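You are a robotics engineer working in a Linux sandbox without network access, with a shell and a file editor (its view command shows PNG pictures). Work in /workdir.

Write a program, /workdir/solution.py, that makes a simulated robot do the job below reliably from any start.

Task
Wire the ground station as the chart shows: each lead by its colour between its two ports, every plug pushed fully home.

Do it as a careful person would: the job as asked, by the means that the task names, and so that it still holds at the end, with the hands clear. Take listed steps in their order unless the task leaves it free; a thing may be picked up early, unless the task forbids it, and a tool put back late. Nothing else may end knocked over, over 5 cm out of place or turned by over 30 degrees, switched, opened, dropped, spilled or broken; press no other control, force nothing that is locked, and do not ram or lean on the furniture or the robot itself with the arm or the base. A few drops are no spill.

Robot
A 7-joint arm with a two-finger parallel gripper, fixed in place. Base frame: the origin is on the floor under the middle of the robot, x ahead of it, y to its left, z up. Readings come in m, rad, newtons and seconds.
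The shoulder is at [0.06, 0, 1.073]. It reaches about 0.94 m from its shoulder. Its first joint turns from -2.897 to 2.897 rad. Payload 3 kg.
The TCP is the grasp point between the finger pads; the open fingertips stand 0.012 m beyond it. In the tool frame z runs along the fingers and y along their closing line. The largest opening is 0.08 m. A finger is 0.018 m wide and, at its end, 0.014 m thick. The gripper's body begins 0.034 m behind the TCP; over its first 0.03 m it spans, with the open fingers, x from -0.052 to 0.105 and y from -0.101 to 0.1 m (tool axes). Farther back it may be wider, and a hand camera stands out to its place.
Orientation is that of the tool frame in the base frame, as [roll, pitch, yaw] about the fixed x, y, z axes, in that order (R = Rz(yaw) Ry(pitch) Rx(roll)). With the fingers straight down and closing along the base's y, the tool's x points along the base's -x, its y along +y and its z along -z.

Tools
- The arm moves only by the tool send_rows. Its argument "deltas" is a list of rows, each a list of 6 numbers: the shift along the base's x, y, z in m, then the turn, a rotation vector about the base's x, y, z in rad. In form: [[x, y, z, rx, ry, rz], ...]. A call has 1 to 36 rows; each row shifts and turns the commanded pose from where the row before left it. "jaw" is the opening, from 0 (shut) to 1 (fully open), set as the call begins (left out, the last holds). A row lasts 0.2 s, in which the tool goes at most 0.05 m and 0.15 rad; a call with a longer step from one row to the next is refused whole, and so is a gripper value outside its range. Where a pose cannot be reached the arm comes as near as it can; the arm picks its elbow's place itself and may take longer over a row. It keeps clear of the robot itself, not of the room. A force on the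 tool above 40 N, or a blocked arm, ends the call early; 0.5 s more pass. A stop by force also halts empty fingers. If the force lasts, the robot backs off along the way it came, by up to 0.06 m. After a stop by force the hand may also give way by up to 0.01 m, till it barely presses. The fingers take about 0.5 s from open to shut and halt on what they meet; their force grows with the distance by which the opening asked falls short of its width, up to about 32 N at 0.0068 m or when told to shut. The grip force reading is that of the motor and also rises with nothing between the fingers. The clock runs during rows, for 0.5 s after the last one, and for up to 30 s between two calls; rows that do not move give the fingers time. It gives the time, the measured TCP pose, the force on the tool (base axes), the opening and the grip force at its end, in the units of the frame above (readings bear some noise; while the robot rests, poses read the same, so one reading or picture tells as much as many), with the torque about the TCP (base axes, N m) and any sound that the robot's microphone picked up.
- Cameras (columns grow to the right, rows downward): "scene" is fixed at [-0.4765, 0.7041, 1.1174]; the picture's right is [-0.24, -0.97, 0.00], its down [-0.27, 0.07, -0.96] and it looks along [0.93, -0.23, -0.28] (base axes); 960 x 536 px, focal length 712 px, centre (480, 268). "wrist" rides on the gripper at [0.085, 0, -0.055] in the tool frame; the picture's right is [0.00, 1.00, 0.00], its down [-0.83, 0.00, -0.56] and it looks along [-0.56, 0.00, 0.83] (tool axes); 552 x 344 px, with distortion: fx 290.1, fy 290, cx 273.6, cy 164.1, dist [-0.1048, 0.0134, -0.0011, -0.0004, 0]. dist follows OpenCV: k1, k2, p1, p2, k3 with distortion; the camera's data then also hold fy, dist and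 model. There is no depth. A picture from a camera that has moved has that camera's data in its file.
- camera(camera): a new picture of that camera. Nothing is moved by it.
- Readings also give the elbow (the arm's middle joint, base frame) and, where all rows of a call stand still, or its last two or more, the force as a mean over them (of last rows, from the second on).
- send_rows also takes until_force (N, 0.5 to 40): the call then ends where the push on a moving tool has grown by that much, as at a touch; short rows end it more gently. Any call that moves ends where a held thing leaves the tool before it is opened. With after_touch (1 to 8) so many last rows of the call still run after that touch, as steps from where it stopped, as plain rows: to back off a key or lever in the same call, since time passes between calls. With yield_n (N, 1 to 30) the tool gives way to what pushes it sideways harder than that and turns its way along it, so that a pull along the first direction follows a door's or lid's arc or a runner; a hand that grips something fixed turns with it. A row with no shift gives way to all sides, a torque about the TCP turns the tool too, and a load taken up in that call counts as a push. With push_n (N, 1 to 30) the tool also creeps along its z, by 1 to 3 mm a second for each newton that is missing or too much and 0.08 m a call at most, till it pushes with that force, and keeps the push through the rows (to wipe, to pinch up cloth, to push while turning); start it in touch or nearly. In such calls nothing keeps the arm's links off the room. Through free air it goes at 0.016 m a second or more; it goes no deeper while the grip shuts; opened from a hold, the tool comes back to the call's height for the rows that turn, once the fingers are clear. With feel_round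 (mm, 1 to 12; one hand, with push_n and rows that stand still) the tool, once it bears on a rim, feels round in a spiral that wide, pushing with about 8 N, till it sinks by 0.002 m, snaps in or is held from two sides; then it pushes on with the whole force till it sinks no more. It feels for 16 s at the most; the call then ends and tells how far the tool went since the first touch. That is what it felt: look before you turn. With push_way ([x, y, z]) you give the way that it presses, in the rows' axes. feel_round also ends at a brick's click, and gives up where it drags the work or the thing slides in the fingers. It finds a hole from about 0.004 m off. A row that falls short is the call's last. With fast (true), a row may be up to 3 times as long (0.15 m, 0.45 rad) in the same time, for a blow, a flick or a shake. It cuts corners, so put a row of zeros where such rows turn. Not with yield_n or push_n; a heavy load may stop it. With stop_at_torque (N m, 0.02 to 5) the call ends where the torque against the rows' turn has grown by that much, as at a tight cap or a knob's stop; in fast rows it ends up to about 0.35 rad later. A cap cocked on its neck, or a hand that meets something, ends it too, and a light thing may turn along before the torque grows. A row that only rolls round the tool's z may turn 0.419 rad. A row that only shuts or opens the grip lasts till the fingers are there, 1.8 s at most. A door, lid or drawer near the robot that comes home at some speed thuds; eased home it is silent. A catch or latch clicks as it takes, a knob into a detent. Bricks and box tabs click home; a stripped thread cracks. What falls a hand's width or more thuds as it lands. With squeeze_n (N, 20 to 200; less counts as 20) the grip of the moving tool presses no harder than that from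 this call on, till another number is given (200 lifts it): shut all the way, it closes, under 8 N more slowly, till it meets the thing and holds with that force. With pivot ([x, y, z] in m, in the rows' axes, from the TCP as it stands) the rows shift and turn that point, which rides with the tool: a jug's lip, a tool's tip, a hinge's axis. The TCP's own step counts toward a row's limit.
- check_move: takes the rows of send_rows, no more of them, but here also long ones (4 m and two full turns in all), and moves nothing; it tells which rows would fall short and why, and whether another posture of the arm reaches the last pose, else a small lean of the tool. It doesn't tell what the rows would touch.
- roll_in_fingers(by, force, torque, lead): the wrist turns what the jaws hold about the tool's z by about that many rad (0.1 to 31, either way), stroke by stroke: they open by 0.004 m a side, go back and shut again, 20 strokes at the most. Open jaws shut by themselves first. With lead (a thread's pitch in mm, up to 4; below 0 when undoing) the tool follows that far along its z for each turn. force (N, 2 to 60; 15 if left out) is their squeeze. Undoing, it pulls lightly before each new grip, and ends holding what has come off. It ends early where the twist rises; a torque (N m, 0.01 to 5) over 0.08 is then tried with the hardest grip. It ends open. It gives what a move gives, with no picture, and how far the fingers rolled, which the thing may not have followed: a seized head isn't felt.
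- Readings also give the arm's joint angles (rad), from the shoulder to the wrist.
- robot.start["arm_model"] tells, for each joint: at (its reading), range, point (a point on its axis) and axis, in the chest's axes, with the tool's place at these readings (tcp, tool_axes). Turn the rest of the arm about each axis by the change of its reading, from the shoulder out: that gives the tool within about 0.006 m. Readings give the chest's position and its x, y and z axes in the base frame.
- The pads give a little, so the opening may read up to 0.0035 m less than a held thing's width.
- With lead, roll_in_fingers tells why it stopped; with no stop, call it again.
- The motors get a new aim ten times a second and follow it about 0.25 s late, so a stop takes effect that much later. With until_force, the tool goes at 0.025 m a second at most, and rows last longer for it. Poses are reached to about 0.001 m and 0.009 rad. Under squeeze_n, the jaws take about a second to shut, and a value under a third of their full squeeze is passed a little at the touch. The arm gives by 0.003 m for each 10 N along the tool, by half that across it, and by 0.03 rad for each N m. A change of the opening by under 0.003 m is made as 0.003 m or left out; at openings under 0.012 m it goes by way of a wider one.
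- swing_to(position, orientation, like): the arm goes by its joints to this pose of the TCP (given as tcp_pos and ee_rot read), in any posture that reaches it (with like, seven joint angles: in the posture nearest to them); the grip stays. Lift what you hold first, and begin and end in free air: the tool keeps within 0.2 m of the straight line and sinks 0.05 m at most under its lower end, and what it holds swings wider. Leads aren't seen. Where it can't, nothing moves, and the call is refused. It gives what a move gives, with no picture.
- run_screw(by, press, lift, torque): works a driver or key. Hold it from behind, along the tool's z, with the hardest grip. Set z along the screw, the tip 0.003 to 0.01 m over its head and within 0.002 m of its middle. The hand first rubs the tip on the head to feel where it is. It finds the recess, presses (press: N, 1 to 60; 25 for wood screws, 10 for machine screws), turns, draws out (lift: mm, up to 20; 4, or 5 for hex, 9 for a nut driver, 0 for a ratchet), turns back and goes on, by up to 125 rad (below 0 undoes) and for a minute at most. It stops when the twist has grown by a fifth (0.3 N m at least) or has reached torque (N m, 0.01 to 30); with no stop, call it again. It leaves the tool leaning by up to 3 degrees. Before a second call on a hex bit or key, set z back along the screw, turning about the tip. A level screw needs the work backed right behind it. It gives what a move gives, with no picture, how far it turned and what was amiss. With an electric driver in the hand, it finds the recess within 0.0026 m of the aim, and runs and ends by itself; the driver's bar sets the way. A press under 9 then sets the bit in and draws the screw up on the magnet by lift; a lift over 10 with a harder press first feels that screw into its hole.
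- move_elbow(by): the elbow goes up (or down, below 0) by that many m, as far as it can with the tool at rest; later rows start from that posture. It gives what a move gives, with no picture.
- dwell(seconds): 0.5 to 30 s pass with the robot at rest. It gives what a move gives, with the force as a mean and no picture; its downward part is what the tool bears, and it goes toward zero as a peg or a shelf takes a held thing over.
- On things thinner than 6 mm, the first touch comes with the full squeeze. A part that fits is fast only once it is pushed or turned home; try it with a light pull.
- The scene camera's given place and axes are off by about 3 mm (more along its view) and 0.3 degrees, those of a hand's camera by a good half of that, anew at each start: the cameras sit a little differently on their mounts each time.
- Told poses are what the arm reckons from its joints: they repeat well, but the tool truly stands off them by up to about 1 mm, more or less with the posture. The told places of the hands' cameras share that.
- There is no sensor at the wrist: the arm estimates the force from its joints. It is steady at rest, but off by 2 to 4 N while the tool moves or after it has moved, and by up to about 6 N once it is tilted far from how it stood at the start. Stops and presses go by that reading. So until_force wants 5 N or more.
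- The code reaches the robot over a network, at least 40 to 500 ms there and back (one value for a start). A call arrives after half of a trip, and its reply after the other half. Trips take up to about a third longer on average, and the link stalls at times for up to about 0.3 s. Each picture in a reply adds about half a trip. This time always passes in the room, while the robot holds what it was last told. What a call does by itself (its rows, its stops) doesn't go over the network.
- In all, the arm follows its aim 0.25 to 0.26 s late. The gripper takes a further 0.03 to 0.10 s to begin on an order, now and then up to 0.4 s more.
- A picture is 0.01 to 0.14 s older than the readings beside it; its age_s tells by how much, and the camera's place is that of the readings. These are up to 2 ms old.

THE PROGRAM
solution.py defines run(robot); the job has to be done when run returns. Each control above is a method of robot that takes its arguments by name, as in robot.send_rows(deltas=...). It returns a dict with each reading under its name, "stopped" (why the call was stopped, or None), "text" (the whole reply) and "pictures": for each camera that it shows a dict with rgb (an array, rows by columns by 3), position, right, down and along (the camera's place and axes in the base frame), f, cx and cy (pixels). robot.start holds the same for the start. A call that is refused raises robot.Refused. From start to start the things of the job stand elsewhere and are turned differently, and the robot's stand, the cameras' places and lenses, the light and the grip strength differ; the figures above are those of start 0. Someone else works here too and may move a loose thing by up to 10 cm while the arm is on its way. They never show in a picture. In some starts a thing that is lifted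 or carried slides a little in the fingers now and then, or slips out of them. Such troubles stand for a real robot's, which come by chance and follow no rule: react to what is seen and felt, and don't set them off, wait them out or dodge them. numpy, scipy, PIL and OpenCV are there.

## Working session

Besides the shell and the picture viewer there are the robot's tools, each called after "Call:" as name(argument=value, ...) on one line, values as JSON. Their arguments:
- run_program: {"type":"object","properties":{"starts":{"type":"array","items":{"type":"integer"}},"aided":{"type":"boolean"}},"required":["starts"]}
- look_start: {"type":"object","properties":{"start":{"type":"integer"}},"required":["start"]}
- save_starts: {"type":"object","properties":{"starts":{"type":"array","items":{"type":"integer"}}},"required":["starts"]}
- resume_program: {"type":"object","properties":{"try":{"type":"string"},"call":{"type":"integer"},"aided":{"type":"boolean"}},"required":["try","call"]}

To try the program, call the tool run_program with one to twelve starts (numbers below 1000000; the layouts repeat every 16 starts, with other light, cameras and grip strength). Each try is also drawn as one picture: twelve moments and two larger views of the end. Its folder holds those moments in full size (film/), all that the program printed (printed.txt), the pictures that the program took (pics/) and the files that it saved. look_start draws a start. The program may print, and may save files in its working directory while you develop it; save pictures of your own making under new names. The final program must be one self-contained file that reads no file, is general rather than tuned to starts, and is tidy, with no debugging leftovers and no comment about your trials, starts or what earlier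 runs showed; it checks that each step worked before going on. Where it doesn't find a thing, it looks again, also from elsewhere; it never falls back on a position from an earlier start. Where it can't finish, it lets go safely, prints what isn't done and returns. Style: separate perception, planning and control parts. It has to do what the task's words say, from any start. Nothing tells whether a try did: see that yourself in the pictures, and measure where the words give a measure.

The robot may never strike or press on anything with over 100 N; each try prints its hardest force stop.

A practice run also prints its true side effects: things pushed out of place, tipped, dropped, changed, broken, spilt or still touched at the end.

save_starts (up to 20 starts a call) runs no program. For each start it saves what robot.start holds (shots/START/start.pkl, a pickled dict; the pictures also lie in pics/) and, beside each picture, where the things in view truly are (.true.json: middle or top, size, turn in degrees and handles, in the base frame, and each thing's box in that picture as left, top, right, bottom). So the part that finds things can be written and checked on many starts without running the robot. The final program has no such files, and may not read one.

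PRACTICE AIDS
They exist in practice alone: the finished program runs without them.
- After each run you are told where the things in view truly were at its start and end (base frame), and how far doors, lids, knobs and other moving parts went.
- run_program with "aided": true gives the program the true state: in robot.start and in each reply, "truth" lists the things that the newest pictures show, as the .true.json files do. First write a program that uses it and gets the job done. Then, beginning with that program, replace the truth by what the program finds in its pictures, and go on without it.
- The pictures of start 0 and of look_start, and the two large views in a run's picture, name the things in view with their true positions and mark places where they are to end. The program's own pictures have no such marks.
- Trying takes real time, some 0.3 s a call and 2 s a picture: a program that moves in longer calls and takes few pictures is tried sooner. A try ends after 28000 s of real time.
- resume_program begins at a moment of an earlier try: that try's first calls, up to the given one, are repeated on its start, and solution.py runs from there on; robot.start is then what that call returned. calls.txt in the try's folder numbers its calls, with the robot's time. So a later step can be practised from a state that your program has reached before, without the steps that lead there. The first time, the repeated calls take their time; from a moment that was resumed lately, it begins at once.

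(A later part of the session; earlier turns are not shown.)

```bash
cd /workdir && cat src/g_job.py
```

```text
# ======================================================================================
# Control: the job
# ======================================================================================

class GiveUp(Exception):
    """The job can't go on; the text says why."""


# Places for the hand: right, out and up from the first port's foot; turn from the row's heading; tilt.
CLEAR_PLACE = (ROW_LENGTH / 2, 0.22, 0.35, 0.0, -0.1)
ROW_VIEWS = ((0.276, 0.2, 0.25, 0.0, 0.35), (0.276, 0.16, 0.3, 0.0, 0.2), (0.25, 0.24, 0.32, 0.0, 0.3))
CALIBRATION_VIEWS = (
    (0.10, 0.11, 0.13, 0.6, 0.3), (0.024, 0.08, 0.09, 0.0, 0.2), (0.12, 0.08, 0.16, -0.5, -0.1),
    (0.182, 0.08, 0.09, 0.0, 0.2), (0.358, 0.08, 0.09, 0.0, 0.2), (0.43, 0.08, 0.16, 0.6, -0.1),
    (0.528, 0.08, 0.09, 0.0, 0.2), (0.42, 0.11, 0.13, -0.45, 0.3))
CHART_VIEWS = ((0.24, 0.07, 0.42, 0.0, 0.55), (0.2, 0.05, 0.38, 0.0, 0.6), (0.28, 0.12, 0.45, 0.0, 0.55),
               (0.24, 0.09, 0.33, 0.0, 0.7))
SURVEY_VIEWS = tuple((right, 0.185, 0.22, 0.0, -0.3) for right in (-0.09, 0.115, 0.32, 0.525))
SEARCH_VIEWS = ((-0.2, 0.27, 0.24, 0.3, -0.3), (-0.05, 0.14, 0.2, 0.0, -0.35), (0.1, 0.27, 0.24, 0.0, -0.4),
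                (0.15, 0.09, 0.18, 0.0, -0.4), (0.33, 0.09, 0.18, 0.0, -0.4), (0.38, 0.27, 0.24, 0.0, -0.4),
                (0.56, 0.14, 0.22, 0.0, -0.35))
SNAG_FORCE = 7
LEAST_GRIP = 0.0105         # a smaller opening shows that no plug is in the fingers
RELEASE_OPENING = 0.04      # wide enough for a plug that its cord turns not to wedge between the fingers
MOST_STEPS = 45


def row_pose(row, right, out, up, yaw, tilt):
    return Pose(row.at(right, out, up), row.yaw + yaw, tilt)


class Job:
    def __init__(self, robot):
        self.arm = Arm(robot)
        self.row = None
        self.station = None
        self.planner = None

    @property
    def room(self):
        return self.planner.room

    def sight(self):
        return Sight(self.arm.look(), self.station, [self.planner.seated_plug(n) for n in self.planner.seated])

    def height_of(self, pose):
        return pose.position[2] - self.row.origin[2]

    def at_height(self, pose, height):
        return pose.shifted((height - self.height_of(pose)) * UP)

    def rise(self, pose):
        """Takes the empty hand straight up; a cord that catches on a finger is shed by dipping and stepping aside."""
        arm = self.arm
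        for aside in (-self.row.ahead, self.row.right, -2 * self.row.right):
            if arm.move(pose, until_force=2 * SNAG_FORCE) or not arm.reading["stopped"]:
                return
            LOG('NOTE shed',round(self.height_of(arm.aim),3))  #DBG
            dipped = self.at_height(arm.aim, max(self.height_of(arm.aim) - 0.04, CARRY_HEIGHT))
            arm.move(dipped, dipped.shifted(0.03 * aside), until_force=SNAG_FORCE)
            pose = self.at_height(arm.aim, self.height_of(pose))
        arm.move(pose)

    def go_over(self, pose, height=0.16, jaw=1):
        """Takes the empty hand to a pose at no less than the height; a posture that bars the way is mended."""
        arm = self.arm
        for attempt in range(2):
            raised = [self.at_height(p, height) for p in (arm.aim, pose) if self.height_of(p) < height]
            if self.height_of(arm.aim) < height:
                self.rise(raised.pop(0))
            if attempt or arm.elbow_lean > 1.0:
                arm.move(row_pose(self.row, *CLEAR_PLACE))
                arm.swing(row_pose(self.row, *CLEAR_PLACE))
            if arm.move(*raised, pose, step=0.049, jaw=jaw):
                return True
        return False

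    def go_to_view(self, place, height=0.16):
        return self.go_over(drawn_within_reach(row_pose(self.row, *place)), height)

    # ----- looking

    def sight_row(self):
        """The row of devices, roughly: from the fixed camera, or else from the hand's as the arm turns about."""
        arm = self.arm
        row = find_row(balanced(View.of(arm.robot.start["pictures"]["scene"])))
        for bearing in (0.0, 0.7, 1.4, -0.7, -1.4):
            if row:
                break
            arm.move(Pose(SHOULDER + 0.4 * heading(bearing), bearing, 0.3), jaw=1)
            row = find_row(arm.look())
        if not row:
            raise GiveUp("the devices were not found")
        return row

    def measure_station(self):
        arm, self.row = self.arm, self.sight_row()
        for place in ROW_VIEWS:
            self.go_to_view(place)
            views = [arm.raw_look()]
            row = find_row(views[0])
            if not row:
                continue
            station = place_devices(views[0], row)
            self.row = station.row
            for close_place in CALIBRATION_VIEWS:
                self.go_to_view(close_place, 0.08)
                views.append(arm.raw_look())
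            for reach in (0.012, 0.008, 0.003):
                station, arm.mount, counts = adjust(views, station, arm.mount, reach)
            LOG('station',(arm.mount*1e3).round(1),round(station.bench_z,4),counts); STATE.update(mount=arm.mount,stands=[(s.origin,s.yaw) for s in station.stands])  #DBG
            if min(counts) >= 2:
                self.station, self.row = station, station.row
                return
        raise GiveUp("the ports could not be measured")

    def read_wiring(self):
        for place in CHART_VIEWS:
            self.go_to_view(place)
            wiring = read_chart(self.arm.look(), self.station)
            LOG('chart',wiring)  #DBG
            if wiring:
                self.planner = Planner(self.station, wiring)
                return
        raise GiveUp("the chart could not be read")

    def survey(self, places):
        """The bench with its loose plugs, seen from these places; ports seen empty count as free again."""
        planner, sights = self.planner, []
        for place in places[::-1] if self.row.local(self.arm.aim.position)[0] > ROW_LENGTH / 2 else places:
            self.go_to_view(place)
            sights.append(self.sight())
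        bench = BenchMap(sights, self.station)
        emptied = {n for n in planner.seated if bench.shows_empty(self.station.ports[n], planner.wiring[n])}
        planner.seated -= emptied
        for colour in COLOURS:
            bench.find_plugs(colour, len(planner.free_ports(colour)))
        LOG('== map',len(MAPS),10-len(planner.seated),' '.join(p.colour[0]+SHOW(self.station,p) for p in bench.loose)); MAPS.append(bench); emptied and LOG('NOTE emptied',emptied)  #DBG
        return bench

    def look_closer(self, bench, step):
        """Goes over the step's plug and plans its grasp anew; None if the plug isn't as it seemed."""
        if not self.go_over(step.grasp.pose.shifted(0.07 * UP), jaw=0.6):
            return None
        if step.plug.seat:
            return step
        sight = self.sight()
        plug = fit_lying_plug([sight] + bench.sights_of(step.plug.centre)[:2], step.plug, self.station.bench_z)
        plug = fit_plug([sight], plug)
        LOG(' closer',SHOW(self.station,plug),((plug.centre-step.plug.centre)*1e3).round(1),VERSUS(plug.colour,plug.centre,plug.axes))  #DBG
        if plug.match < 0.55:
            return None
        port = None if step.port is None else self.station.ports[step.port]
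        grasp = plan_grasp(self.room, bench, plug, port, max(step.grasp.cost, GRASP_LIMIT) + 1)
        return grasp and replace(step, plug=plug, grasp=grasp)

    def inspect_seats(self):
        """The plugs that aren't seen to be home, as how far each stands out by its port's number."""
        ports, proud = self.station.ports, {}
        for stand, kind in zip(self.station.stands, DEVICE_TYPES):
            self.go_to_view((kind.middle, 0.045, 0.13, 0.0, -0.35))
            sight = self.sight()
            for number in self.planner.seated:
                if abs(stand.local(ports[number].centre)[0]) < kind.width / 2:
                    by, match = stand_out(sight, self.planner.seated_plug(number))
                    LOG('insp',f'{number}:{by*1e3:.1f}/{match*100:.0f}')  #DBG
                    if by > 0.0012 or match < 0.4:
                        proud[number] = np.clip(by, 0, ports[number].pin)
        return proud

    # ----- handling a plug

    def take(self, grasp):
        """Shuts the fingers at the grasp; says whether they hold a plug alone. If not they are open again."""
        arm, above = self.arm, grasp.landing.shifted(0.035 * UP)
        LOG(' grasp',round(grasp.cost,2),np.round([grasp.pose.yaw-self.station.row.yaw,grasp.pose.tilt,grasp.pose.roll],2),round(self.height_of(grasp.pose),4))  #DBG
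        if not (arm.move(above, step=0.012, jaw=grasp.opening / FULL_OPENING) and arm.settle(above, 0.001)):
            return False
        if arm.touch_down(0.035) > 0.005:
            return False
        grasp.run_in and LOG('NOTE run-in',round(grasp.run_in,3),round(grasp.cost,1))  #DBG
        if grasp.run_in and not arm.move(arm.aim.shifted(-grasp.run_in * heading(arm.aim.yaw)), until_force=SNAG_FORCE):
            return False
        arm.set_opening(0)
        if LEAST_GRIP < arm.opening < (0.017 if grasp.cost < 1 else 0.0142):
            return True
        arm.set_opening(max(grasp.opening, arm.opening + 0.006))
        return False

    def carry(self, *poses):
        """Moves with a plug in the fingers; stops short and says so if its cord catches or it slips out."""
        arm = self.arm
        for pose in poses:
            free = arm.force
            for attempt in itertools.count():
                arrived = arm.move(pose, until_force=SNAG_FORCE)
                if arm.opening < LEAST_GRIP:
                    return False
                if arrived:
                    break
                if np.linalg.norm(arm.force - free) > SNAG_FORCE - 1.5 or attempt == 4:
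                    return False
            if 0.55 < arm.elbow_lean < np.pi / 2:
                arm.raise_elbow()
            if self.height_of(pose) > 0.2: LOG('  high',(self.row.local(pose.position)*1e3).round(),round(pose.tilt,2)); STATE.get('peek') and arm.robot.camera(camera='scene')  #DBG
        return True

    def in_lane(self, pose):
        """The pose moved to the height and the lane in which plugs are carried."""
        outward = -max(CARRY_LANE - self.row.local(pose.position)[1], 0) * self.row.ahead
        return self.at_height(pose, CARRY_HEIGHT).shifted(outward)

    def lift(self):
        return self.carry(self.arm.aim.shifted(0.012 * UP), self.in_lane(self.arm.aim))

    def put_down(self, bench, step):
        """Lays the held plug in the step's berth, drawing it backward at the last so that it lies straight.

        Next to a loose mate it is first raised, which gathers the cord in from where it trails.
        """
        arm, mate = self.arm, step.mate
        rest = plan_rest(self.room, bench, step, arm.aim.position)
        route = plan_route(bench, step, rest.position)[1]
        LOG('NOTE rest',(self.station.row.local(rest.position)[:2]*1e3).round(),'HOIST' if route else '')  #DBG
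        over = self.at_height(rest, CARRY_HEIGHT).shifted(0.02 * self.row.ahead)
        slack = 0 if route or not mate or mate.seat else TAUT_SPAN - 0.1 - np.linalg.norm(mate.centre - rest.position)
        gather = [self.at_height(over, slack), over] if slack > 2 * CARRY_HEIGHT else []
        if not self.carry(*route, over, *gather, rest.shifted(0.012 * UP)) and arm.opening > LEAST_GRIP:
            self.carry(self.at_height(replace(rest, position=arm.aim.position), self.height_of(rest) + 0.012))
        if arm.opening > LEAST_GRIP:
            arm.touch_down(0.011)
        arm.set_opening(RELEASE_OPENING)

    def bring_before(self, home, port, route):
        """Carries the plug along the route and down to just before the port, from above the cords that bow there."""
        ahead = heading(port.yaw)
        lane = self.at_height(Pose(home.position - 0.1 * ahead, home.yaw, TRAVEL_TILT), APPROACH_HEIGHT)
        ready = home.shifted(-(port.pin + 0.005) * ahead)
        over = self.at_height(ready, APPROACH_HEIGHT - 0.01).shifted(-0.012 * ahead)
        return (self.carry(*route, lane, over, ready.shifted(0.004 * (UP - ahead)), ready)
                and self.arm.settle(ready, 0.0004, ahead))

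    def straighten(self, home, port, force):
        """Pushes on while tipping the hand about the port's mouth, back toward the port's axis.

        A plug that has pitched in the fingers jams in the port, and its pin leads the hand up or down from that axis.
        """
        pose, face = self.arm.pose, Stand(port.centre, port.yaw)
        by = np.clip((pose.position - home.position)[2] / 0.02, -0.06, 0.06)
        if not self.room.admits(replace(home, tilt=pose.tilt + by), GRIP_OPENING, 0.0015):
            by = 0.0
        self.arm.press_turning(face.ahead, force, by * face.right, port.centre)
        LOG('NOTE rock',round(by,3))  #DBG

    def push_home(self, home, port):
        """Pushes the held plug into the port; says whether it snapped home there."""
        arm, ahead = self.arm, heading(port.yaw)

        def gap():
            LOG('  at',(Stand(home.position,port.yaw).local(arm.pose.position)*1e3).round(1),(arm.force@Stand(home.position,port.yaw).axes).round(1),np.round(arm.reading.get('mean force',0),1))  #DBG
            return (home.position - arm.pose.position) @ ahead

        def snapped():
            return arm.sounds.rfind("snap") > arm.sounds.rfind("pop")

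        arm.sounds = ""
        arm.move(arm.aim.shifted((gap() + 0.001) * ahead), until_force=7)
        gap()  #DBG
        arm.press(ahead, 20, rows=8)
        if gap() > port.pin - 0.003 and not snapped():
            arm.relax()
            arm.press(ahead, 20, feel_round=4)
        for force in (24, 30, 30):
            if gap() < port.pin - 0.002 and not snapped():
                self.straighten(home, port, force)
        gap()  #DBG
        arm.relax()
        LOG(' done',snapped(),arm.sounds,round(gap(),4))  #DBG
        return snapped() and gap() < 0.008

    def press_to_stop(self, home, port):
        """A plug snaps in a little short of its stop and may be held askew, so it is gripped anew and pressed on."""
        arm, ahead = self.arm, heading(port.yaw)
        arm.set_opening(GRIP_OPENING)
        slid = max((arm.aim.position - home.position) @ ahead, 0)
        arm.move(arm.aim.shifted(-slid * ahead))
        arm.set_opening(0)
        before = arm.pose.position  #DBG
        arm.press(ahead, 20, rows=6)
        LOG(' firm',port.name,(Stand(before,port.yaw).local(arm.pose.position)*1e3).round(1),(arm.force@Stand(home.position,port.yaw).axes).round(1),arm.opening,arm.sounds)  #DBG
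        arm.relax()

    def draw_back(self, port):
        self.arm.move(self.arm.aim.shifted(-(port.pin + 0.01) * heading(port.yaw)), step=0.008)

    def let_go_in(self, port):
        self.arm.set_opening(GRIP_OPENING)
        self.arm.move(self.arm.aim.shifted(0.04 * UP - 0.01 * heading(port.yaw)), step=0.02)

    def plug_in(self, bench, step):
        """Puts the plug just taken in the step's port and lets go; if it won't go in, it is laid down nearby."""
        arm, port = self.arm, self.station.ports[step.port]
        home = seat_pose(self.room, Hold.taken(step.plug, arm.pose), port)
        route = plan_route(bench, step, port.centre)[1]
        LOG(' hold',HOLD(Hold.taken(step.plug, arm.pose),arm.pose)); route and LOG('NOTE HOIST',(self.row.local(route[2].position)[:2]*1e3).round())  #DBG
        if step.plug.seat:
            self.draw_back(port)
        if self.lift() and home and self.bring_before(home, port, route):
            if self.push_home(home, port):
                self.press_to_stop(home, port)
                self.planner.note_seated(step.port)
                self.let_go_in(port)
                return
            self.draw_back(port)
        LOG(' REFUSED',arm.opening)  #DBG
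        if arm.opening > LEAST_GRIP:
            self.carry(self.in_lane(arm.aim))
            self.put_down(bench, replace(step, mate=step.mate and step.mate.seat and step.mate, mate_to=None))

    def carry_out(self, bench, planned):
        """Does one step. Whatever comes of it, the hand is empty afterward."""
        planner = self.planner
        planner.tries[planned.plug.colour] += 1
        step = self.look_closer(bench, planned)
        if not (step and self.take(step.grasp)):
            planner.misses.append(planned.plug.centre)
            LOG(' MISS')  #DBG
        elif step.port is None:
            self.lift()
            self.put_down(bench, step)
        else:
            planner.seated.discard(step.port)
            self.plug_in(bench, step)

    def press_again(self, number, standing_out):
        """Takes a plug that stands out of its port where it is, and pushes it home."""
        port = self.station.ports[number]
        home = grasp_in_port(self.planner.room_without(number), self.planner.wiring[number], port)
        if home:
            grasp = replace(home, pose=home.pose.shifted(-standing_out * heading(port.yaw)))
            if self.go_over(grasp.pose.shifted(0.06 * UP), jaw=0.4) and self.take(grasp):
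                self.push_home(home.pose, port)
                self.let_go_in(port)

    # ----- the whole job

    def find_step(self):
        """The bench and the next step, or None when every port has its plug.

        With no good step in sight it looks again from elsewhere, and only then takes a way round.
        """
        planner = self.planner
        for places in (SURVEY_VIEWS, SEARCH_VIEWS):
            bench = self.survey(places)
            if not planner.open_leads():
                return bench, None
            step = planner.next_step(bench)
            if step:
                return bench, step
        step = planner.way_round(bench)
        LOG('NOTE way round')  #DBG
        if not step:
            raise GiveUp("no plug that is still loose can be taken")
        return bench, step

    def wire(self):
        presses = Counter()
        for _ in range(MOST_STEPS):
            bench, step = self.find_step()
            if step:
                LOG(' choices',[(step.plug.colour,int(1e3*self.station.row.local(step.plug.centre)[0]),step.port,0,round(float(step.grasp.cost),1))])  #DBG
                self.carry_out(bench, step)
                continue
            proud = self.inspect_seats()
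            if not proud:
                return
            if all(presses[number] >= 2 for number in proud):
                raise GiveUp("pressing again did not help at " + ", ".join(self.station.ports[n].name for n in proud))
            presses.update(list(proud))
            for number, by in proud.items():
                self.press_again(number, by)
        raise GiveUp("too many steps came to nothing")

    def withdraw(self):
        """Lets go of anything still held, low over the bench, and takes the hand clear."""
        arm = self.arm
        if self.row:
            if arm.reading["grasp_force"] > 5 and LEAST_GRIP < arm.opening < GRIP_OPENING - 0.003:
                arm.touch_down(self.height_of(arm.aim) - FINGER_TIP - 0.003)
                arm.set_opening(RELEASE_OPENING)
            self.go_to_view(CLEAR_PLACE)

    def undone(self):
        if not self.planner:
            return "no lead is plugged in"
        missing = [f"no {self.planner.wiring[number]} plug in {port.name}"
                   for number, port in enumerate(self.station.ports) if number not in self.planner.seated]
        return "; ".join(missing) or "not every plug is seen to be fully home"


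def run(robot):
    job = Job(robot)
    STATE['job'] = job  #DBG
    try:
        job.measure_station()
        job.read_wiring()
        job.wire()
        print("All five leads are wired as the chart shows.")
    except (GiveUp, robot.Refused) as trouble:
        print(f"Not finished, as {trouble}: {job.undone()}.")
    with contextlib.suppress(robot.Refused):
        job.withdraw()
```

```bash
cd /workdir && cat src/f_arm.py
```

```text
# ======================================================================================
# Control: the arm
# ======================================================================================

STILL = np.zeros(6)
FULL_OPENING = 0.08
GIVE = 0.00015      # metres per newton across the tool


class Arm:
    """The robot's controls, with the commanded pose kept track of and the wrist camera's mount applied."""

    def __init__(self, robot):
        self.robot = robot
        self.reading = robot.start
        self.aim = Pose.of(self.reading, 0.0)
        self.mount = np.zeros(6)
        self.sounds = ""

    @property
    def pose(self):
        return Pose.of(self.reading, self.aim.yaw)

    @property
    def opening(self):
        return self.reading["gripper_width"]

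    @property
    def force(self):
        return np.array(self.reading["contact_force"])

    def send(self, rows, end, **options):
        """Sends rows that lead to the pose end; says whether they all ran.

        Stops and presses shift the commanded pose, so the aim is then taken anew from the readings.
        """
        self.reading = self.robot.send_rows(deltas=[[float(v) for v in row] for row in rows], **options)
        self.sounds += str(self.reading.get("heard") or "")
        self.aim = end
        cut_short = bool(self.reading["stopped"]) or "out of reach" in self.reading["text"]
        if cut_short or "push_n" in options or not self.is_at(end):
            self.aim = self.pose
        LOG(' send',len(rows),{k:round(v,2) for k,v in options.items() if k not in('push_way','pivot')},'t',self.reading['time_s'],'err',((self.pose.position-end.position)*1e3).round(1),round(self.pose.angle_to(end),3),'F',self.force.round(1),'w',self.opening,self.reading.get('heard') or '',(self.reading['stopped'] or '')[:150],'q',np.round(self.reading['joint angles'],1),self.reading.get('out of reach, approached as far as the arm can') and 'SHORT '+self.reading.get('out of reach, approached as far as the arm can') or '')  #DBG
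        return not cut_short

    @property
    def elbow_lean(self):
        """How far the upper arm has rolled from the posture with the elbow upright."""
        return abs(self.reading["joint angles"][2])

    def raise_elbow(self):
        """Brings the elbow back up with the tool at rest, before its drift runs the shoulder into its stops."""
        with contextlib.suppress(self.robot.Refused):
            self.reading = self.robot.move_elbow(by=0.3)
        LOG('NOTE elbow',np.round(self.reading['joint angles'][:3],1))  #DBG

    def swing(self, pose):
        """Goes to the pose by the joints, into the posture with the elbow upright; stays put if there is no way."""
        bearing = bearing_of(pose.position)
        angles = Rotation.from_matrix(pose.axes @ TOOL_TO_LEVEL).as_euler("xyz")
        with contextlib.suppress(self.robot.Refused):
            self.reading = self.robot.swing_to(position=pose.position.tolist(), orientation=angles.tolist(),
                                               like=[bearing, -0.3, 0.0, 2.4, 0.0, 1.1, bearing - pose.yaw])
            self.aim = Pose.of(self.reading, pose.yaw)
        LOG('NOTE swing',np.round(self.reading['joint angles'],1),self.reading['stopped'])  #DBG

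    def is_at(self, pose):
        return np.linalg.norm(self.pose.position - pose.position) < 0.004 and self.pose.angle_to(pose) < 0.035

    def move(self, *poses, step=0.04, **options):
        """Goes through the poses in straight lines; says whether it got there without a stop."""
        path = [self.aim]
        for pose in poses:
            last = path[-1]
            distance = np.linalg.norm(pose.position - last.position)
            count = int(np.ceil(max(distance / step, last.angle_to(pose) / 0.14, 1)))
            path += [last.toward(pose, (k + 1) / count) for k in range(count)]
        rows = [np.append(b.position - a.position, Rotation.from_matrix(b.axes @ a.axes.T).as_rotvec())
                for a, b in zip(path, path[1:])]
        for k in range(0, len(rows), 36):
            if not self.send(rows[k:k + 36], path[min(k + 36, len(rows))], **options):
                return False
        return True

    def settle(self, pose, tolerance, free_way=np.zeros(3)):
        """Takes out what the arm falls short of a pose by, but not along free_way; says whether it is there."""
        for _ in range(4):
            error = pose.position - self.pose.position
            error -= (error @ free_way) * free_way
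            if np.linalg.norm(error) < tolerance and self.is_at(pose):
                break
            if not self.move(replace(pose, position=self.aim.position + 0.8 * error) if self.is_at(pose) else pose):
                break
        return self.is_at(pose)

    def touch_down(self, by, force=7):
        """Goes down by so much or till it bears on something; returns how far short it stayed."""
        goal = self.aim.shifted(-by * UP)
        for _ in range(3):
            before = self.force[2]
            if self.move(goal, until_force=force) or self.force[2] - before > 3:
                break
        return self.pose.position[2] - goal.position[2]

    def relax(self):
        """Backs off by as much as the arm is sprung."""
        self.move(self.aim.shifted(GIVE * self.force))
        self.aim = self.pose

    def set_opening(self, opening):
        self.send([STILL], self.aim, jaw=opening / FULL_OPENING)

    def press(self, way, force, rows=3, **options):
        """Creeps along a way till the tool pushes with the force."""
        self.send([STILL] * rows, self.aim, push_n=force, push_way=way.tolist(), **options)

    def press_turning(self, way, force, rotation, centre):
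        """Presses along a way while the tool turns by a rotation vector about a point."""
        self.send([np.append(np.zeros(3), rotation / 2)] * 2 + [STILL] * 7, self.aim, push_n=force,
                  push_way=way.tolist(), pivot=(centre - self.pose.position).tolist())

    def raw_look(self):
        reply = self.robot.camera(camera="wrist")
        TRUTH[:] = reply.get('truth') or []; PICS.append(dict(reply['pictures']['wrist'],rgb=None,hand=(astuple(self.pose),self.opening))); LOG('  pic',len(PICS)-1)  #DBG
        return balanced(View.of(reply["pictures"]["wrist"], (self.pose, self.opening)))

    def look(self):
        return self.raw_look().corrected(self.mount)
```

```bash
cd /workdir && cat build.sh; ls runs | tail -30; ls runs/062* | head -40
```

```text
#!/bin/bash
cd /workdir
if [ "$1" = final ]; then cat src/*.py | grep -v '#DBG' > solution.py; else cat src/*.py dev/debug.py > solution.py; echo "$2" >> solution.py; fi
python3 -c "import ast;ast.parse(open('solution.py').read())"
058_start731057
058_start917443
059_start17614
059_start273929
059_start352015
059_start460812
059_start655370
059_start802408
059_start91531
059_start984013
060_start1040
060_start209
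060_start460812
060_start655370
061_start304
061_start305
061_start306
061_start307
061_start308
061_start309
061_start310
061_start311
062_start312
062_start313
062_start314
062_start315
062_start316
062_start317
062_start318
062_start319
runs/062_start312:
calls.txt
film
film.png
pics
printed.txt
solution.py

runs/062_start313:
calls.txt
film
film.png
pics
printed.txt
solution.py

runs/062_start314:
calls.txt
film
film.png
pics
printed.txt
solution.py

runs/062_start315:
calls.txt
film
film.png
pics
printed.txt
solution.py

runs/062_start316:
calls.txt
film
film.png
pics
printed.txt
solution.py
```

```bash
cd /workdir && wc -l runs/062_start319/calls.txt; sed -n 290,400p runs/062_start319/calls.txt | cut -c1-220
```

```text
476 runs/062_start319/calls.txt
290 692.2 s send_rows
291 692.7 s camera
292 699.1 s send_rows
293 699.7 s camera
294 702.0 s send_rows
295 704.4 s send_rows
296 705.8 s send_rows
297 707.3 s send_rows
298 710.3 s send_rows
299 718.0 s send_rows
300 722.1 s send_rows
301 724.5 s send_rows
302 725.8 s send_rows
303 727.0 s send_rows
304 728.7 s send_rows
305 731.4 s send_rows
306 732.7 s send_rows
307 734.6 s send_rows
308 735.9 s send_rows
309 737.3 s send_rows
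310 738.8 s send_rows
311 740.0 s send_rows
312 741.4 s send_rows
313 743.1 s send_rows
314 746.8 s send_rows
315 749.2 s send_rows
316 749.7 s camera
317 752.2 s send_rows
318 752.7 s camera
319 755.2 s send_rows
320 755.7 s camera
321 758.0 s send_rows
322 758.6 s camera
323 763.3 s send_rows
324 763.8 s camera
325 766.0 s send_rows
326 767.2 s send_rows
327 769.6 s send_rows
328 771.1 s send_rows
329 772.8 s send_rows
330 775.5 s send_rows
331 793.6 s send_rows
332 795.0 s move_elbow
333 814.0 s send_rows
334 818.6 s send_rows
335 828.2 s send_rows
336 838.1 s send_rows
337 841.9 s send_rows
338 844.7 s send_rows
339 846.0 s send_rows
340 847.2 s send_rows
341 848.5 s send_rows
342 850.2 s send_rows
343 852.9 s send_rows
344 854.1 s send_rows
345 856.0 s send_rows
346 857.2 s send_rows
347 858.6 s send_rows
348 860.9 s send_rows
349 862.1 s send_rows
350 864.1 s send_rows
351 865.8 s send_rows
352 869.8 s send_rows
353 871.6 s send_rows
354 872.1 s camera
355 874.7 s send_rows
356 875.2 s camera
357 877.7 s send_rows
358 878.3 s camera
359 880.5 s send_rows
360 881.1 s camera
361 887.1 s send_rows
362 887.6 s camera
363 889.8 s send_rows
364 891.0 s send_rows
365 892.3 s send_rows
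366 894.7 s send_rows
367 896.1 s send_rows
368 897.6 s send_rows
369 900.3 s send_rows
370 904.4 s send_rows
371 906.0 s move_elbow
372 909.9 s send_rows
373 912.6 s send_rows
374 913.8 s send_rows
375 915.0 s send_rows
376 916.3 s send_rows
377 917.6 s send_rows
378 918.9 s send_rows
379 920.5 s send_rows
380 923.2 s send_rows
381 924.4 s send_rows
382 926.4 s send_rows
383 927.6 s send_rows
384 929.1 s send_rows
385 931.3 s send_rows
386 932.5 s send_rows
387 934.3 s send_rows
388 935.9 s send_rows
389 939.9 s send_rows
390 942.0 s send_rows
391 942.6 s camera
392 945.1 s send_rows
393 945.5 s camera
394 948.0 s send_rows
395 948.5 s camera
396 951.6 s send_rows
397 952.1 s camera
398 957.0 s send_rows
399 957.5 s camera
400 959.7 s send_rows
```

```bash
cd /workdir && sed -n 1,120p src/a_base.py; cat dev/debug.py | head -80
```

```text
"""Wires the ground station: reads the chart, then plugs in each lead, plug by plug.

The file has four parts: geometry, perception, planning and control.
Lengths are in metres and angles in radians, in the robot's base frame unless said otherwise.
"""
import contextlib
import itertools
from collections import Counter
from dataclasses import astuple, dataclass, replace
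from functools import cached_property

import cv2
import numpy as np
from scipy.ndimage import gaussian_filter1d, map_coordinates
from scipy.optimize import least_squares
from scipy.spatial.transform import Rotation

# ======================================================================================
# Geometry: the measures of the things, frames and cameras
# ======================================================================================

UP = np.array([0.0, 0.0, 1.0])
COLOURS = ("red", "green", "blue", "yellow", "white")


@dataclass(frozen=True)
class DeviceType:
    name: str
    shade: int      # channel in case_masks: blue, red or dark
    middle: float   # usual place along the row, from the first port
    width: float
    depth: float
    ports: tuple    # (label, offset to the right of the middle, length of the pin that it takes)


POWER_PIN, VIDEO_PIN = 0.009, 0.013
DEVICE_TYPES = (
    DeviceType("receiver", 0, 0.024, 0.108, 0.072, (("POWER", -0.024, POWER_PIN), ("OUT", 0.024, VIDEO_PIN))),
    DeviceType("hub", 1, 0.182, 0.148, 0.082,
               (("9 V", -0.046, POWER_PIN), ("5 V", 0.0, POWER_PIN), ("12 V", 0.046, POWER_PIN))),
    DeviceType("recorder", 2, 0.358, 0.148, 0.076,
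               (("POWER", -0.046, POWER_PIN), ("IN", 0.0, VIDEO_PIN), ("OUT", 0.046, VIDEO_PIN))),
    DeviceType("monitor", 2, 0.528, 0.136, 0.058, (("POWER", -0.024, POWER_PIN), ("IN", 0.024, VIDEO_PIN))),
)
ROW_LENGTH = 0.552      # first port to last port
CASE_HEIGHT = 0.066
PORT_HEIGHT = 0.036
USUAL_BENCH_Z = 0.74    # first guess only; the bench's height is measured

BODY_LENGTH, BODY_WIDTH = 0.028, 0.013      # a plug's grip
RELIEF_LENGTH = 0.011                       # the cone between grip and cord
CORD_LENGTH = 0.42


def unit(v):
    return v / np.linalg.norm(v)


def heading(yaw):
    return np.array([np.cos(yaw), np.sin(yaw), 0.0])


def wrap(angle):
    return (angle + np.pi) % (2 * np.pi) - np.pi


def turn(vector):
    return Rotation.from_rotvec(vector).as_matrix()


TOOL_TO_LEVEL = np.diag([-1.0, 1.0, -1.0])


@dataclass(frozen=True)
class Pose:
    """The TCP with the fingers down, tipped by tilt toward yaw and rolled about that heading.

    The camera trails behind. The yaw is not wrapped, so it also says which way round the wrist has gone.
    """
    position: np.ndarray
    yaw: float
    tilt: float
    roll: float = 0.0

    @classmethod
    def of(cls, reading, near_yaw):
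        level = Rotation.from_euler("xyz", reading["ee_rot"]).as_matrix() @ TOOL_TO_LEVEL
        yaw, roll, pitch = Rotation.from_matrix(level).as_euler("ZXY")
        return cls(np.array(reading["tcp_pos"]), near_yaw + wrap(yaw - near_yaw), -pitch, roll)

    @cached_property
    def axes(self):
        """The hand's forward, left and up; up runs from the fingertips to the wrist."""
        return Rotation.from_euler("ZXY", [self.yaw, self.roll, -self.tilt]).as_matrix()

    def shifted(self, by):
        return replace(self, position=self.position + by)

    def angle_to(self, other):
        return abs(other.yaw - self.yaw) + np.hypot(other.tilt - self.tilt, other.roll - self.roll)

    def toward(self, other, share):
        return Pose(*(a + share * (b - a) for a, b in zip(astuple(self), astuple(other))))


@dataclass(frozen=True)
class Stand:
    """An upright frame on the bench: right along a face, out from it toward the robot, and up."""
    origin: np.ndarray
    yaw: float      # the heading into the face

    @property
    def ahead(self):
        return heading(self.yaw)

    @property
    def right(self):
        return np.cross(self.ahead, UP)

    @cached_property

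import pickle, traceback
TRUTH, PICS, MAPS, STATE, LINES = [], [], [], {}, []
def LOG(*a):
    LINES.append(' '.join(str(x) for x in a))
def SHOW(st,p):
    l=st.row.local(p.centre)*1e3
    return f"({l[0]:.0f},{l[1]:.0f} y{np.degrees(wrap(p.yaw-st.row.yaw)):.0f}"+(f" z{l[2]:.0f} p{np.degrees(p.pitch):.0f}" if l[2]>7.3 else "")+f" m{p.match*100:.0f})"
def VERSUS(colour,centre,axes):
    T=[t for t in TRUTH if t['name']==colour+' plug']
    if not T: return ''
    mid=centre+axes[:,0]*(0.001 if colour in('white','yellow') else -0.001)
    t=min(T,key=lambda t:np.linalg.norm(t['centre']-mid)); yaw=np.arctan2(axes[1,0],axes[0,0])
    e=Stand(np.array(t['centre']),yaw).local(mid)*1e3
    return f"[err r{e[0]:.1f} o{e[1]:.1f} u{e[2]:.1f} yaw{np.degrees(wrap(yaw-np.radians(t['yaw']+90))):.0f} pitch{np.degrees(np.arcsin(axes[2,0])):.1f} true tilt{t['tilt']}]"
def HOLD(h,pose):
    return f'{(h.offset*1e3).round(1)} {np.degrees(h.pitch):.0f}'
_run=run
def run(robot):
    try:
        _run(robot)
    except Exception:
        LOG(traceback.format_exc()); print(traceback.format_exc()[-500:])
    job=STATE.pop('job')
    print('seated',job.planner and len(job.planner.seated),'t',job.arm.reading['time_s'],'surveys',len(MAPS))
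    open('log.txt','w').write('\n'.join(LINES)+'\n')
    pickle.dump(dict(STATE,pics=PICS),open('state.pkl','wb'))
    ims=[]
    for M in MAPS:
        right,out=np.meshgrid(np.arange(-0.3,0.68,0.0022),np.arange(-0.03,0.39,0.0022)); P=M.row.at(right,out,0.003)
        im=np.zeros(P.shape,np.uint8); near=np.full(right.shape,9.)
        for s in M.sights:
            d=np.linalg.norm(P-s.view.position,axis=2); use=(s.view.sample((1-s.fingers).astype(np.float32),P)>0.99)&(d<near)
            im[use]=s.view.sample(s.view.rgb,P)[use].clip(0,255); near[use]=d[use]
        cv2.putText(im,str(len(ims)),(5,20),0,0.7,(255,0,255),2); ims.append(im)
    if ims:
        ims+=[0*ims[0]]*(-len(ims)%4)
        cv2.imwrite('maps.png',np.vstack([np.hstack(ims[k:k+4]) for k in range(0,len(ims),4)])[...,::-1])
```

```bash
cd /workdir && cat > solution.py <<'EOF'
import numpy as np
def run(robot):
    print(robot.start["text"])
EOF
for r in runs/061_* runs/062_*; do python3 - "$r" <<'EOF'
import sys
L=[l.split() for l in open(sys.argv[1]+'/calls.txt')]
L=[l for l in L if l and l[0].isdigit()]
t=[float(l[1]) for l in L]; k=[l[3] for l in L]
# calls before each survey
out=[]
for i in range(12,len(L)-2):
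    if k[i+1]=='camera' and all(x!='camera' for x in k[i-12:i+1]):
        out.append((i+1,[round(t[j]-t[j-1],1) for j in range(i-9,i)]))
if '319' in sys.argv[1]:
    for o in out: print(o)
EOF
done
```

```text
(68, [2.8, 8.3, 6.9, 1.5, 6.8, 3.0, 1.4, 1.4, 6.9])
(113, [2.9, 11.0, 1.7, 7.0, 6.9, 2.9, 1.6, 1.4, 6.8])
(152, [1.2, 1.9, 1.3, 1.6, 2.2, 1.2, 1.9, 1.6, 4.0])
(187, [1.3, 2.3, 1.2, 1.4, 2.3, 1.3, 1.8, 1.7, 4.0])
(217, [1.2, 1.8, 1.3, 1.4, 2.2, 1.4, 1.8, 1.6, 4.1])
(251, [1.2, 1.9, 1.3, 1.4, 2.2, 1.2, 1.8, 1.7, 4.0])
(284, [1.2, 1.9, 1.2, 1.4, 2.2, 1.2, 1.9, 1.7, 4.0])
(315, [1.3, 1.9, 1.3, 1.4, 1.5, 1.2, 1.4, 1.7, 3.7])
(353, [1.2, 1.9, 1.2, 1.4, 2.3, 1.2, 2.0, 1.7, 4.0])
(390, [1.2, 2.0, 1.2, 1.5, 2.2, 1.2, 1.8, 1.6, 4.0])
(426, [1.3, 2.3, 1.2, 1.4, 2.2, 1.3, 1.6, 1.6, 4.0])
(456, [1.3, 1.8, 1.2, 1.5, 2.2, 1.2, 2.5, 1.6, 4.0])
```

Call:
resume_program(try="062_start319", call=310)

```text
start 319: the program ran to its end; ended at 739 s after 0 calls; force stops 1, the hardest at 40 N; side effects: ground blue lead b is still touched; picture: runs/063_start319/film.png
truly, at the start (base frame, m): red lead middle [-0.001, 0.594, 0.743]; red plug middle [0.107, 0.652, 0.746], turned -76.0 degrees; red plug middle [0.122, 0.594, 0.746], turned -76.0 degrees; white lead middle [0.188, 0.434, 0.743]; white plug middle [0.264, 0.534, 0.746], turned -51.0 degrees; white plug middle [0.302, 0.487, 0.746], turned -51.0 degrees; green lead middle [0.236, 0.3, 0.745]; green plug middle [0.286, 0.414, 0.747], turned -34.0 degrees; green plug middle [0.327, 0.381, 0.749], turned -36.0 degrees; yellow lead middle [0.288, 0.351, 0.743]; yellow plug middle [0.397, 0.414, 0.746], turned -74.0 degrees; yellow plug middle [0.413, 0.356, 0.746], turned -74.0 degrees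; blue lead middle [0.402, 0.239, 0.743]; blue plug middle [0.479, 0.335, 0.746], turned -53.0 degrees; blue plug middle [0.515, 0.287, 0.746], turned -53.0 degrees
truly, at the end (base frame, m): red lead middle [-0.099, 0.611, 0.743]; red plug middle [-0.072, 0.737, 0.746], turned -18.0 degrees; red plug middle [-0.028, 0.701, 0.746], turned -28.0 degrees; white lead middle [0.005, 0.537, 0.743]; white plug middle [0.01, 0.667, 0.746], turned -15.0 degrees; white plug middle [0.065, 0.641, 0.746], turned -18.0 degrees; green lead middle [0.161, 0.556, 0.755]; green plug middle [0.196, 0.682, 0.776], turned -45.0 degrees; green plug middle [0.292, 0.586, 0.776], turned -45.0 degrees; yellow lead middle [0.282, 0.479, 0.758]; yellow plug middle [0.231, 0.65, 0.776], turned -45.0 degrees; yellow plug middle [0.45, 0.431, 0.776], turned -45.0 degrees; blue lead middle [0.288, 0.426, 0.755]; blue plug middle [0.324, 0.553, 0.776], turned -45.0 degrees; blue plug middle [0.415, 0.461, 0.774], turned -48.0 degrees; wiring chart middle [0.53, 0.713, 0.963], turned -43.0 degrees
time_s: 738.8
tcp_pos: [0.4188, 0.464, 0.7954]
ee_rot: [3.138, 0.189, -2.36]
contact_force: [-0.6, -0.8, 1.3]
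mean force: [-2.34, -3.85, 4.01]
moment: [0.1, -0.04, 0.09]
gripper_width: 0.0
grasp_force: 32.9
joint angles: [0.623, 0.562, 0.239, 2.168, -0.508, 0.267, 0.513]
elbow: [0.2401, 0.1543, 1.2979]
joints allow a turn about the tool's z of: [2.618, -4.538]
chest position: [-0.0003, -0.0, 1.0728]
chest axes: [[1.0, 0.0, 0.0001], [0.0, 1.0, 0.0001], [-0.0001, -0.0001, 1.0]]
stops so far: 1, the hardest at 40 N
stopped in row 3: the force on the tool passed its limit at 40 N (the readings are from after the stop); the commanded pose is now the measured one
```

Call:
resume_program(try="062_start319", call=309)

```text
start 319: the program ran to its end; ended at 738 s after 0 calls; force stops 0; side effects: ground blue lead b is still touched; picture: runs/064_start319/film.png
truly, at the start (base frame, m): red lead middle [-0.001, 0.594, 0.743]; red plug middle [0.107, 0.652, 0.746], turned -76.0 degrees; red plug middle [0.122, 0.594, 0.746], turned -76.0 degrees; white lead middle [0.188, 0.434, 0.743]; white plug middle [0.264, 0.534, 0.746], turned -51.0 degrees; white plug middle [0.302, 0.487, 0.746], turned -51.0 degrees; green lead middle [0.236, 0.3, 0.745]; green plug middle [0.286, 0.414, 0.747], turned -34.0 degrees; green plug middle [0.327, 0.381, 0.749], turned -36.0 degrees; yellow lead middle [0.288, 0.351, 0.743]; yellow plug middle [0.397, 0.414, 0.746], turned -74.0 degrees; yellow plug middle [0.413, 0.356, 0.746], turned -74.0 degrees; blue lead middle [0.402, 0.239, 0.743]; blue plug middle [0.479, 0.335, 0.746], turned -53.0 degrees; blue plug middle [0.515, 0.287, 0.746], turned -53.0 degrees
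truly, at the end (base frame, m): red lead middle [-0.099, 0.611, 0.743]; red plug middle [-0.072, 0.737, 0.746], turned -18.0 degrees; red plug middle [-0.028, 0.701, 0.746], turned -28.0 degrees; white lead middle [0.005, 0.537, 0.743]; white plug middle [0.01, 0.667, 0.746], turned -15.0 degrees; white plug middle [0.065, 0.641, 0.746], turned -18.0 degrees; green lead middle [0.161, 0.556, 0.755]; green plug middle [0.196, 0.682, 0.776], turned -45.0 degrees; green plug middle [0.292, 0.586, 0.776], turned -45.0 degrees; yellow lead middle [0.281, 0.479, 0.758]; yellow plug middle [0.231, 0.65, 0.776], turned -45.0 degrees; yellow plug middle [0.45, 0.431, 0.776], turned -45.0 degrees; blue lead middle [0.288, 0.426, 0.755]; blue plug middle [0.324, 0.553, 0.776], turned -45.0 degrees; blue plug middle [0.415, 0.462, 0.774], turned -50.0 degrees; wiring chart middle [0.53, 0.713, 0.963], turned -43.0 degrees
time_s: 737.3
tcp_pos: [0.4172, 0.462, 0.7953]
ee_rot: [3.138, 0.189, -2.36]
contact_force: [0.0, -1.9, 1.2]
mean force: [-0.19, -1.48, 0.44]
moment: [0.17, -0.05, 0.03]
gripper_width: 0.0
grasp_force: 32.9
joint angles: [0.625, 0.557, 0.237, 2.178, -0.511, 0.26, 0.517]
elbow: [0.2401, 0.1533, 1.2989]
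joints allow a turn about the tool's z of: [2.618, -4.538]
chest position: [-0.0002, 0.0001, 1.0728]
chest axes: [[1.0, 0.0, 0.0], [0.0, 1.0, 0.0], [0.0, 0.0, 1.0]]
```

Call:
resume_program(try="062_start319", call=306)

```text
start 319: the program ran to its end; ended at 733 s after 0 calls; force stops 0; side effects: ground blue lead b is still touched; picture: runs/065_start319/film.png
truly, at the start (base frame, m): red lead middle [-0.001, 0.594, 0.743]; red plug middle [0.107, 0.652, 0.746], turned -76.0 degrees; red plug middle [0.122, 0.594, 0.746], turned -76.0 degrees; white lead middle [0.188, 0.434, 0.743]; white plug middle [0.264, 0.534, 0.746], turned -51.0 degrees; white plug middle [0.302, 0.487, 0.746], turned -51.0 degrees; green lead middle [0.236, 0.3, 0.745]; green plug middle [0.286, 0.414, 0.747], turned -34.0 degrees; green plug middle [0.327, 0.381, 0.749], turned -36.0 degrees; yellow lead middle [0.288, 0.351, 0.743]; yellow plug middle [0.397, 0.414, 0.746], turned -74.0 degrees; yellow plug middle [0.413, 0.356, 0.746], turned -74.0 degrees; blue lead middle [0.402, 0.239, 0.743]; blue plug middle [0.479, 0.335, 0.746], turned -53.0 degrees; blue plug middle [0.515, 0.287, 0.746], turned -53.0 degrees
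truly, at the end (base frame, m): red lead middle [-0.099, 0.611, 0.743]; red plug middle [-0.072, 0.737, 0.746], turned -18.0 degrees; red plug middle [-0.028, 0.701, 0.746], turned -28.0 degrees; white lead middle [0.005, 0.537, 0.743]; white plug middle [0.01, 0.667, 0.746], turned -15.0 degrees; white plug middle [0.065, 0.641, 0.746], turned -18.0 degrees; green lead middle [0.161, 0.556, 0.755]; green plug middle [0.196, 0.682, 0.776], turned -45.0 degrees; green plug middle [0.292, 0.586, 0.776], turned -45.0 degrees; yellow lead middle [0.281, 0.479, 0.76]; yellow plug middle [0.231, 0.65, 0.776], turned -45.0 degrees; yellow plug middle [0.45, 0.431, 0.776], turned -45.0 degrees; blue lead middle [0.288, 0.426, 0.757]; blue plug middle [0.324, 0.553, 0.776], turned -45.0 degrees; blue plug middle [0.416, 0.462, 0.776], turned -45.0 degrees; wiring chart middle [0.53, 0.713, 0.963], turned -43.0 degrees
time_s: 732.7
tcp_pos: [0.4161, 0.4609, 0.7934]
ee_rot: [3.14, 0.178, -2.36]
contact_force: [-7.0, -9.7, -0.3]
moment: [0.15, -0.01, 0.08]
gripper_width: 0.0115
grasp_force: 42.0
joint angles: [0.621, 0.56, 0.243, 2.175, -0.506, 0.274, 0.513]
elbow: [0.24, 0.153, 1.2981]
joints allow a turn about the tool's z of: [2.618, -4.538]
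chest position: [-0.0003, -0.0001, 1.0728]
chest axes: [[1.0, 0.0, 0.0001], [0.0, 1.0, 0.0002], [-0.0001, -0.0002, 1.0]]
```

Call:
resume_program(try="062_start319", call=303)

```text
start 319: the program ran to its end; ended at 727 s after 0 calls; force stops 0; side effects: ground blue lead b is still touched; picture: runs/066_start319/film.png
truly, at the start (base frame, m): red lead middle [-0.001, 0.594, 0.743]; red plug middle [0.107, 0.652, 0.746], turned -76.0 degrees; red plug middle [0.122, 0.594, 0.746], turned -76.0 degrees; white lead middle [0.188, 0.434, 0.743]; white plug middle [0.264, 0.534, 0.746], turned -51.0 degrees; white plug middle [0.302, 0.487, 0.746], turned -51.0 degrees; green lead middle [0.236, 0.3, 0.745]; green plug middle [0.286, 0.414, 0.747], turned -34.0 degrees; green plug middle [0.327, 0.381, 0.749], turned -36.0 degrees; yellow lead middle [0.288, 0.351, 0.743]; yellow plug middle [0.397, 0.414, 0.746], turned -74.0 degrees; yellow plug middle [0.413, 0.356, 0.746], turned -74.0 degrees; blue lead middle [0.402, 0.239, 0.743]; blue plug middle [0.479, 0.335, 0.746], turned -53.0 degrees; blue plug middle [0.515, 0.287, 0.746], turned -53.0 degrees
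truly, at the end (base frame, m): red lead middle [-0.099, 0.611, 0.743]; red plug middle [-0.072, 0.737, 0.746], turned -18.0 degrees; red plug middle [-0.028, 0.701, 0.746], turned -28.0 degrees; white lead middle [0.005, 0.537, 0.743]; white plug middle [0.01, 0.667, 0.746], turned -15.0 degrees; white plug middle [0.065, 0.641, 0.746], turned -18.0 degrees; green lead middle [0.161, 0.556, 0.755]; green plug middle [0.196, 0.682, 0.776], turned -45.0 degrees; green plug middle [0.292, 0.586, 0.776], turned -45.0 degrees; yellow lead middle [0.281, 0.479, 0.76]; yellow plug middle [0.231, 0.65, 0.776], turned -45.0 degrees; yellow plug middle [0.45, 0.431, 0.776], turned -45.0 degrees; blue lead middle [0.281, 0.424, 0.757]; blue plug middle [0.324, 0.553, 0.776], turned -45.0 degrees; blue plug middle [0.405, 0.451, 0.776], turned -45.0 degrees; wiring chart middle [0.53, 0.713, 0.963], turned -43.0 degrees
time_s: 727.0
tcp_pos: [0.4049, 0.4503, 0.7937]
ee_rot: [3.133, 0.187, -2.364]
contact_force: [-0.4, -0.7, -0.6]
moment: [0.21, 0.04, 0.04]
gripper_width: 0.0115
grasp_force: 42.0
joint angles: [0.628, 0.531, 0.229, 2.234, -0.522, 0.23, 0.538]
elbow: [0.235, 0.15, 1.3051]
joints allow a turn about the tool's z of: [2.793, -4.538]
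chest position: [-0.0002, 0.0001, 1.0728]
chest axes: [[1.0, 0.0, 0.0], [0.0, 1.0, 0.0], [0.0, 0.0, 1.0]]
```

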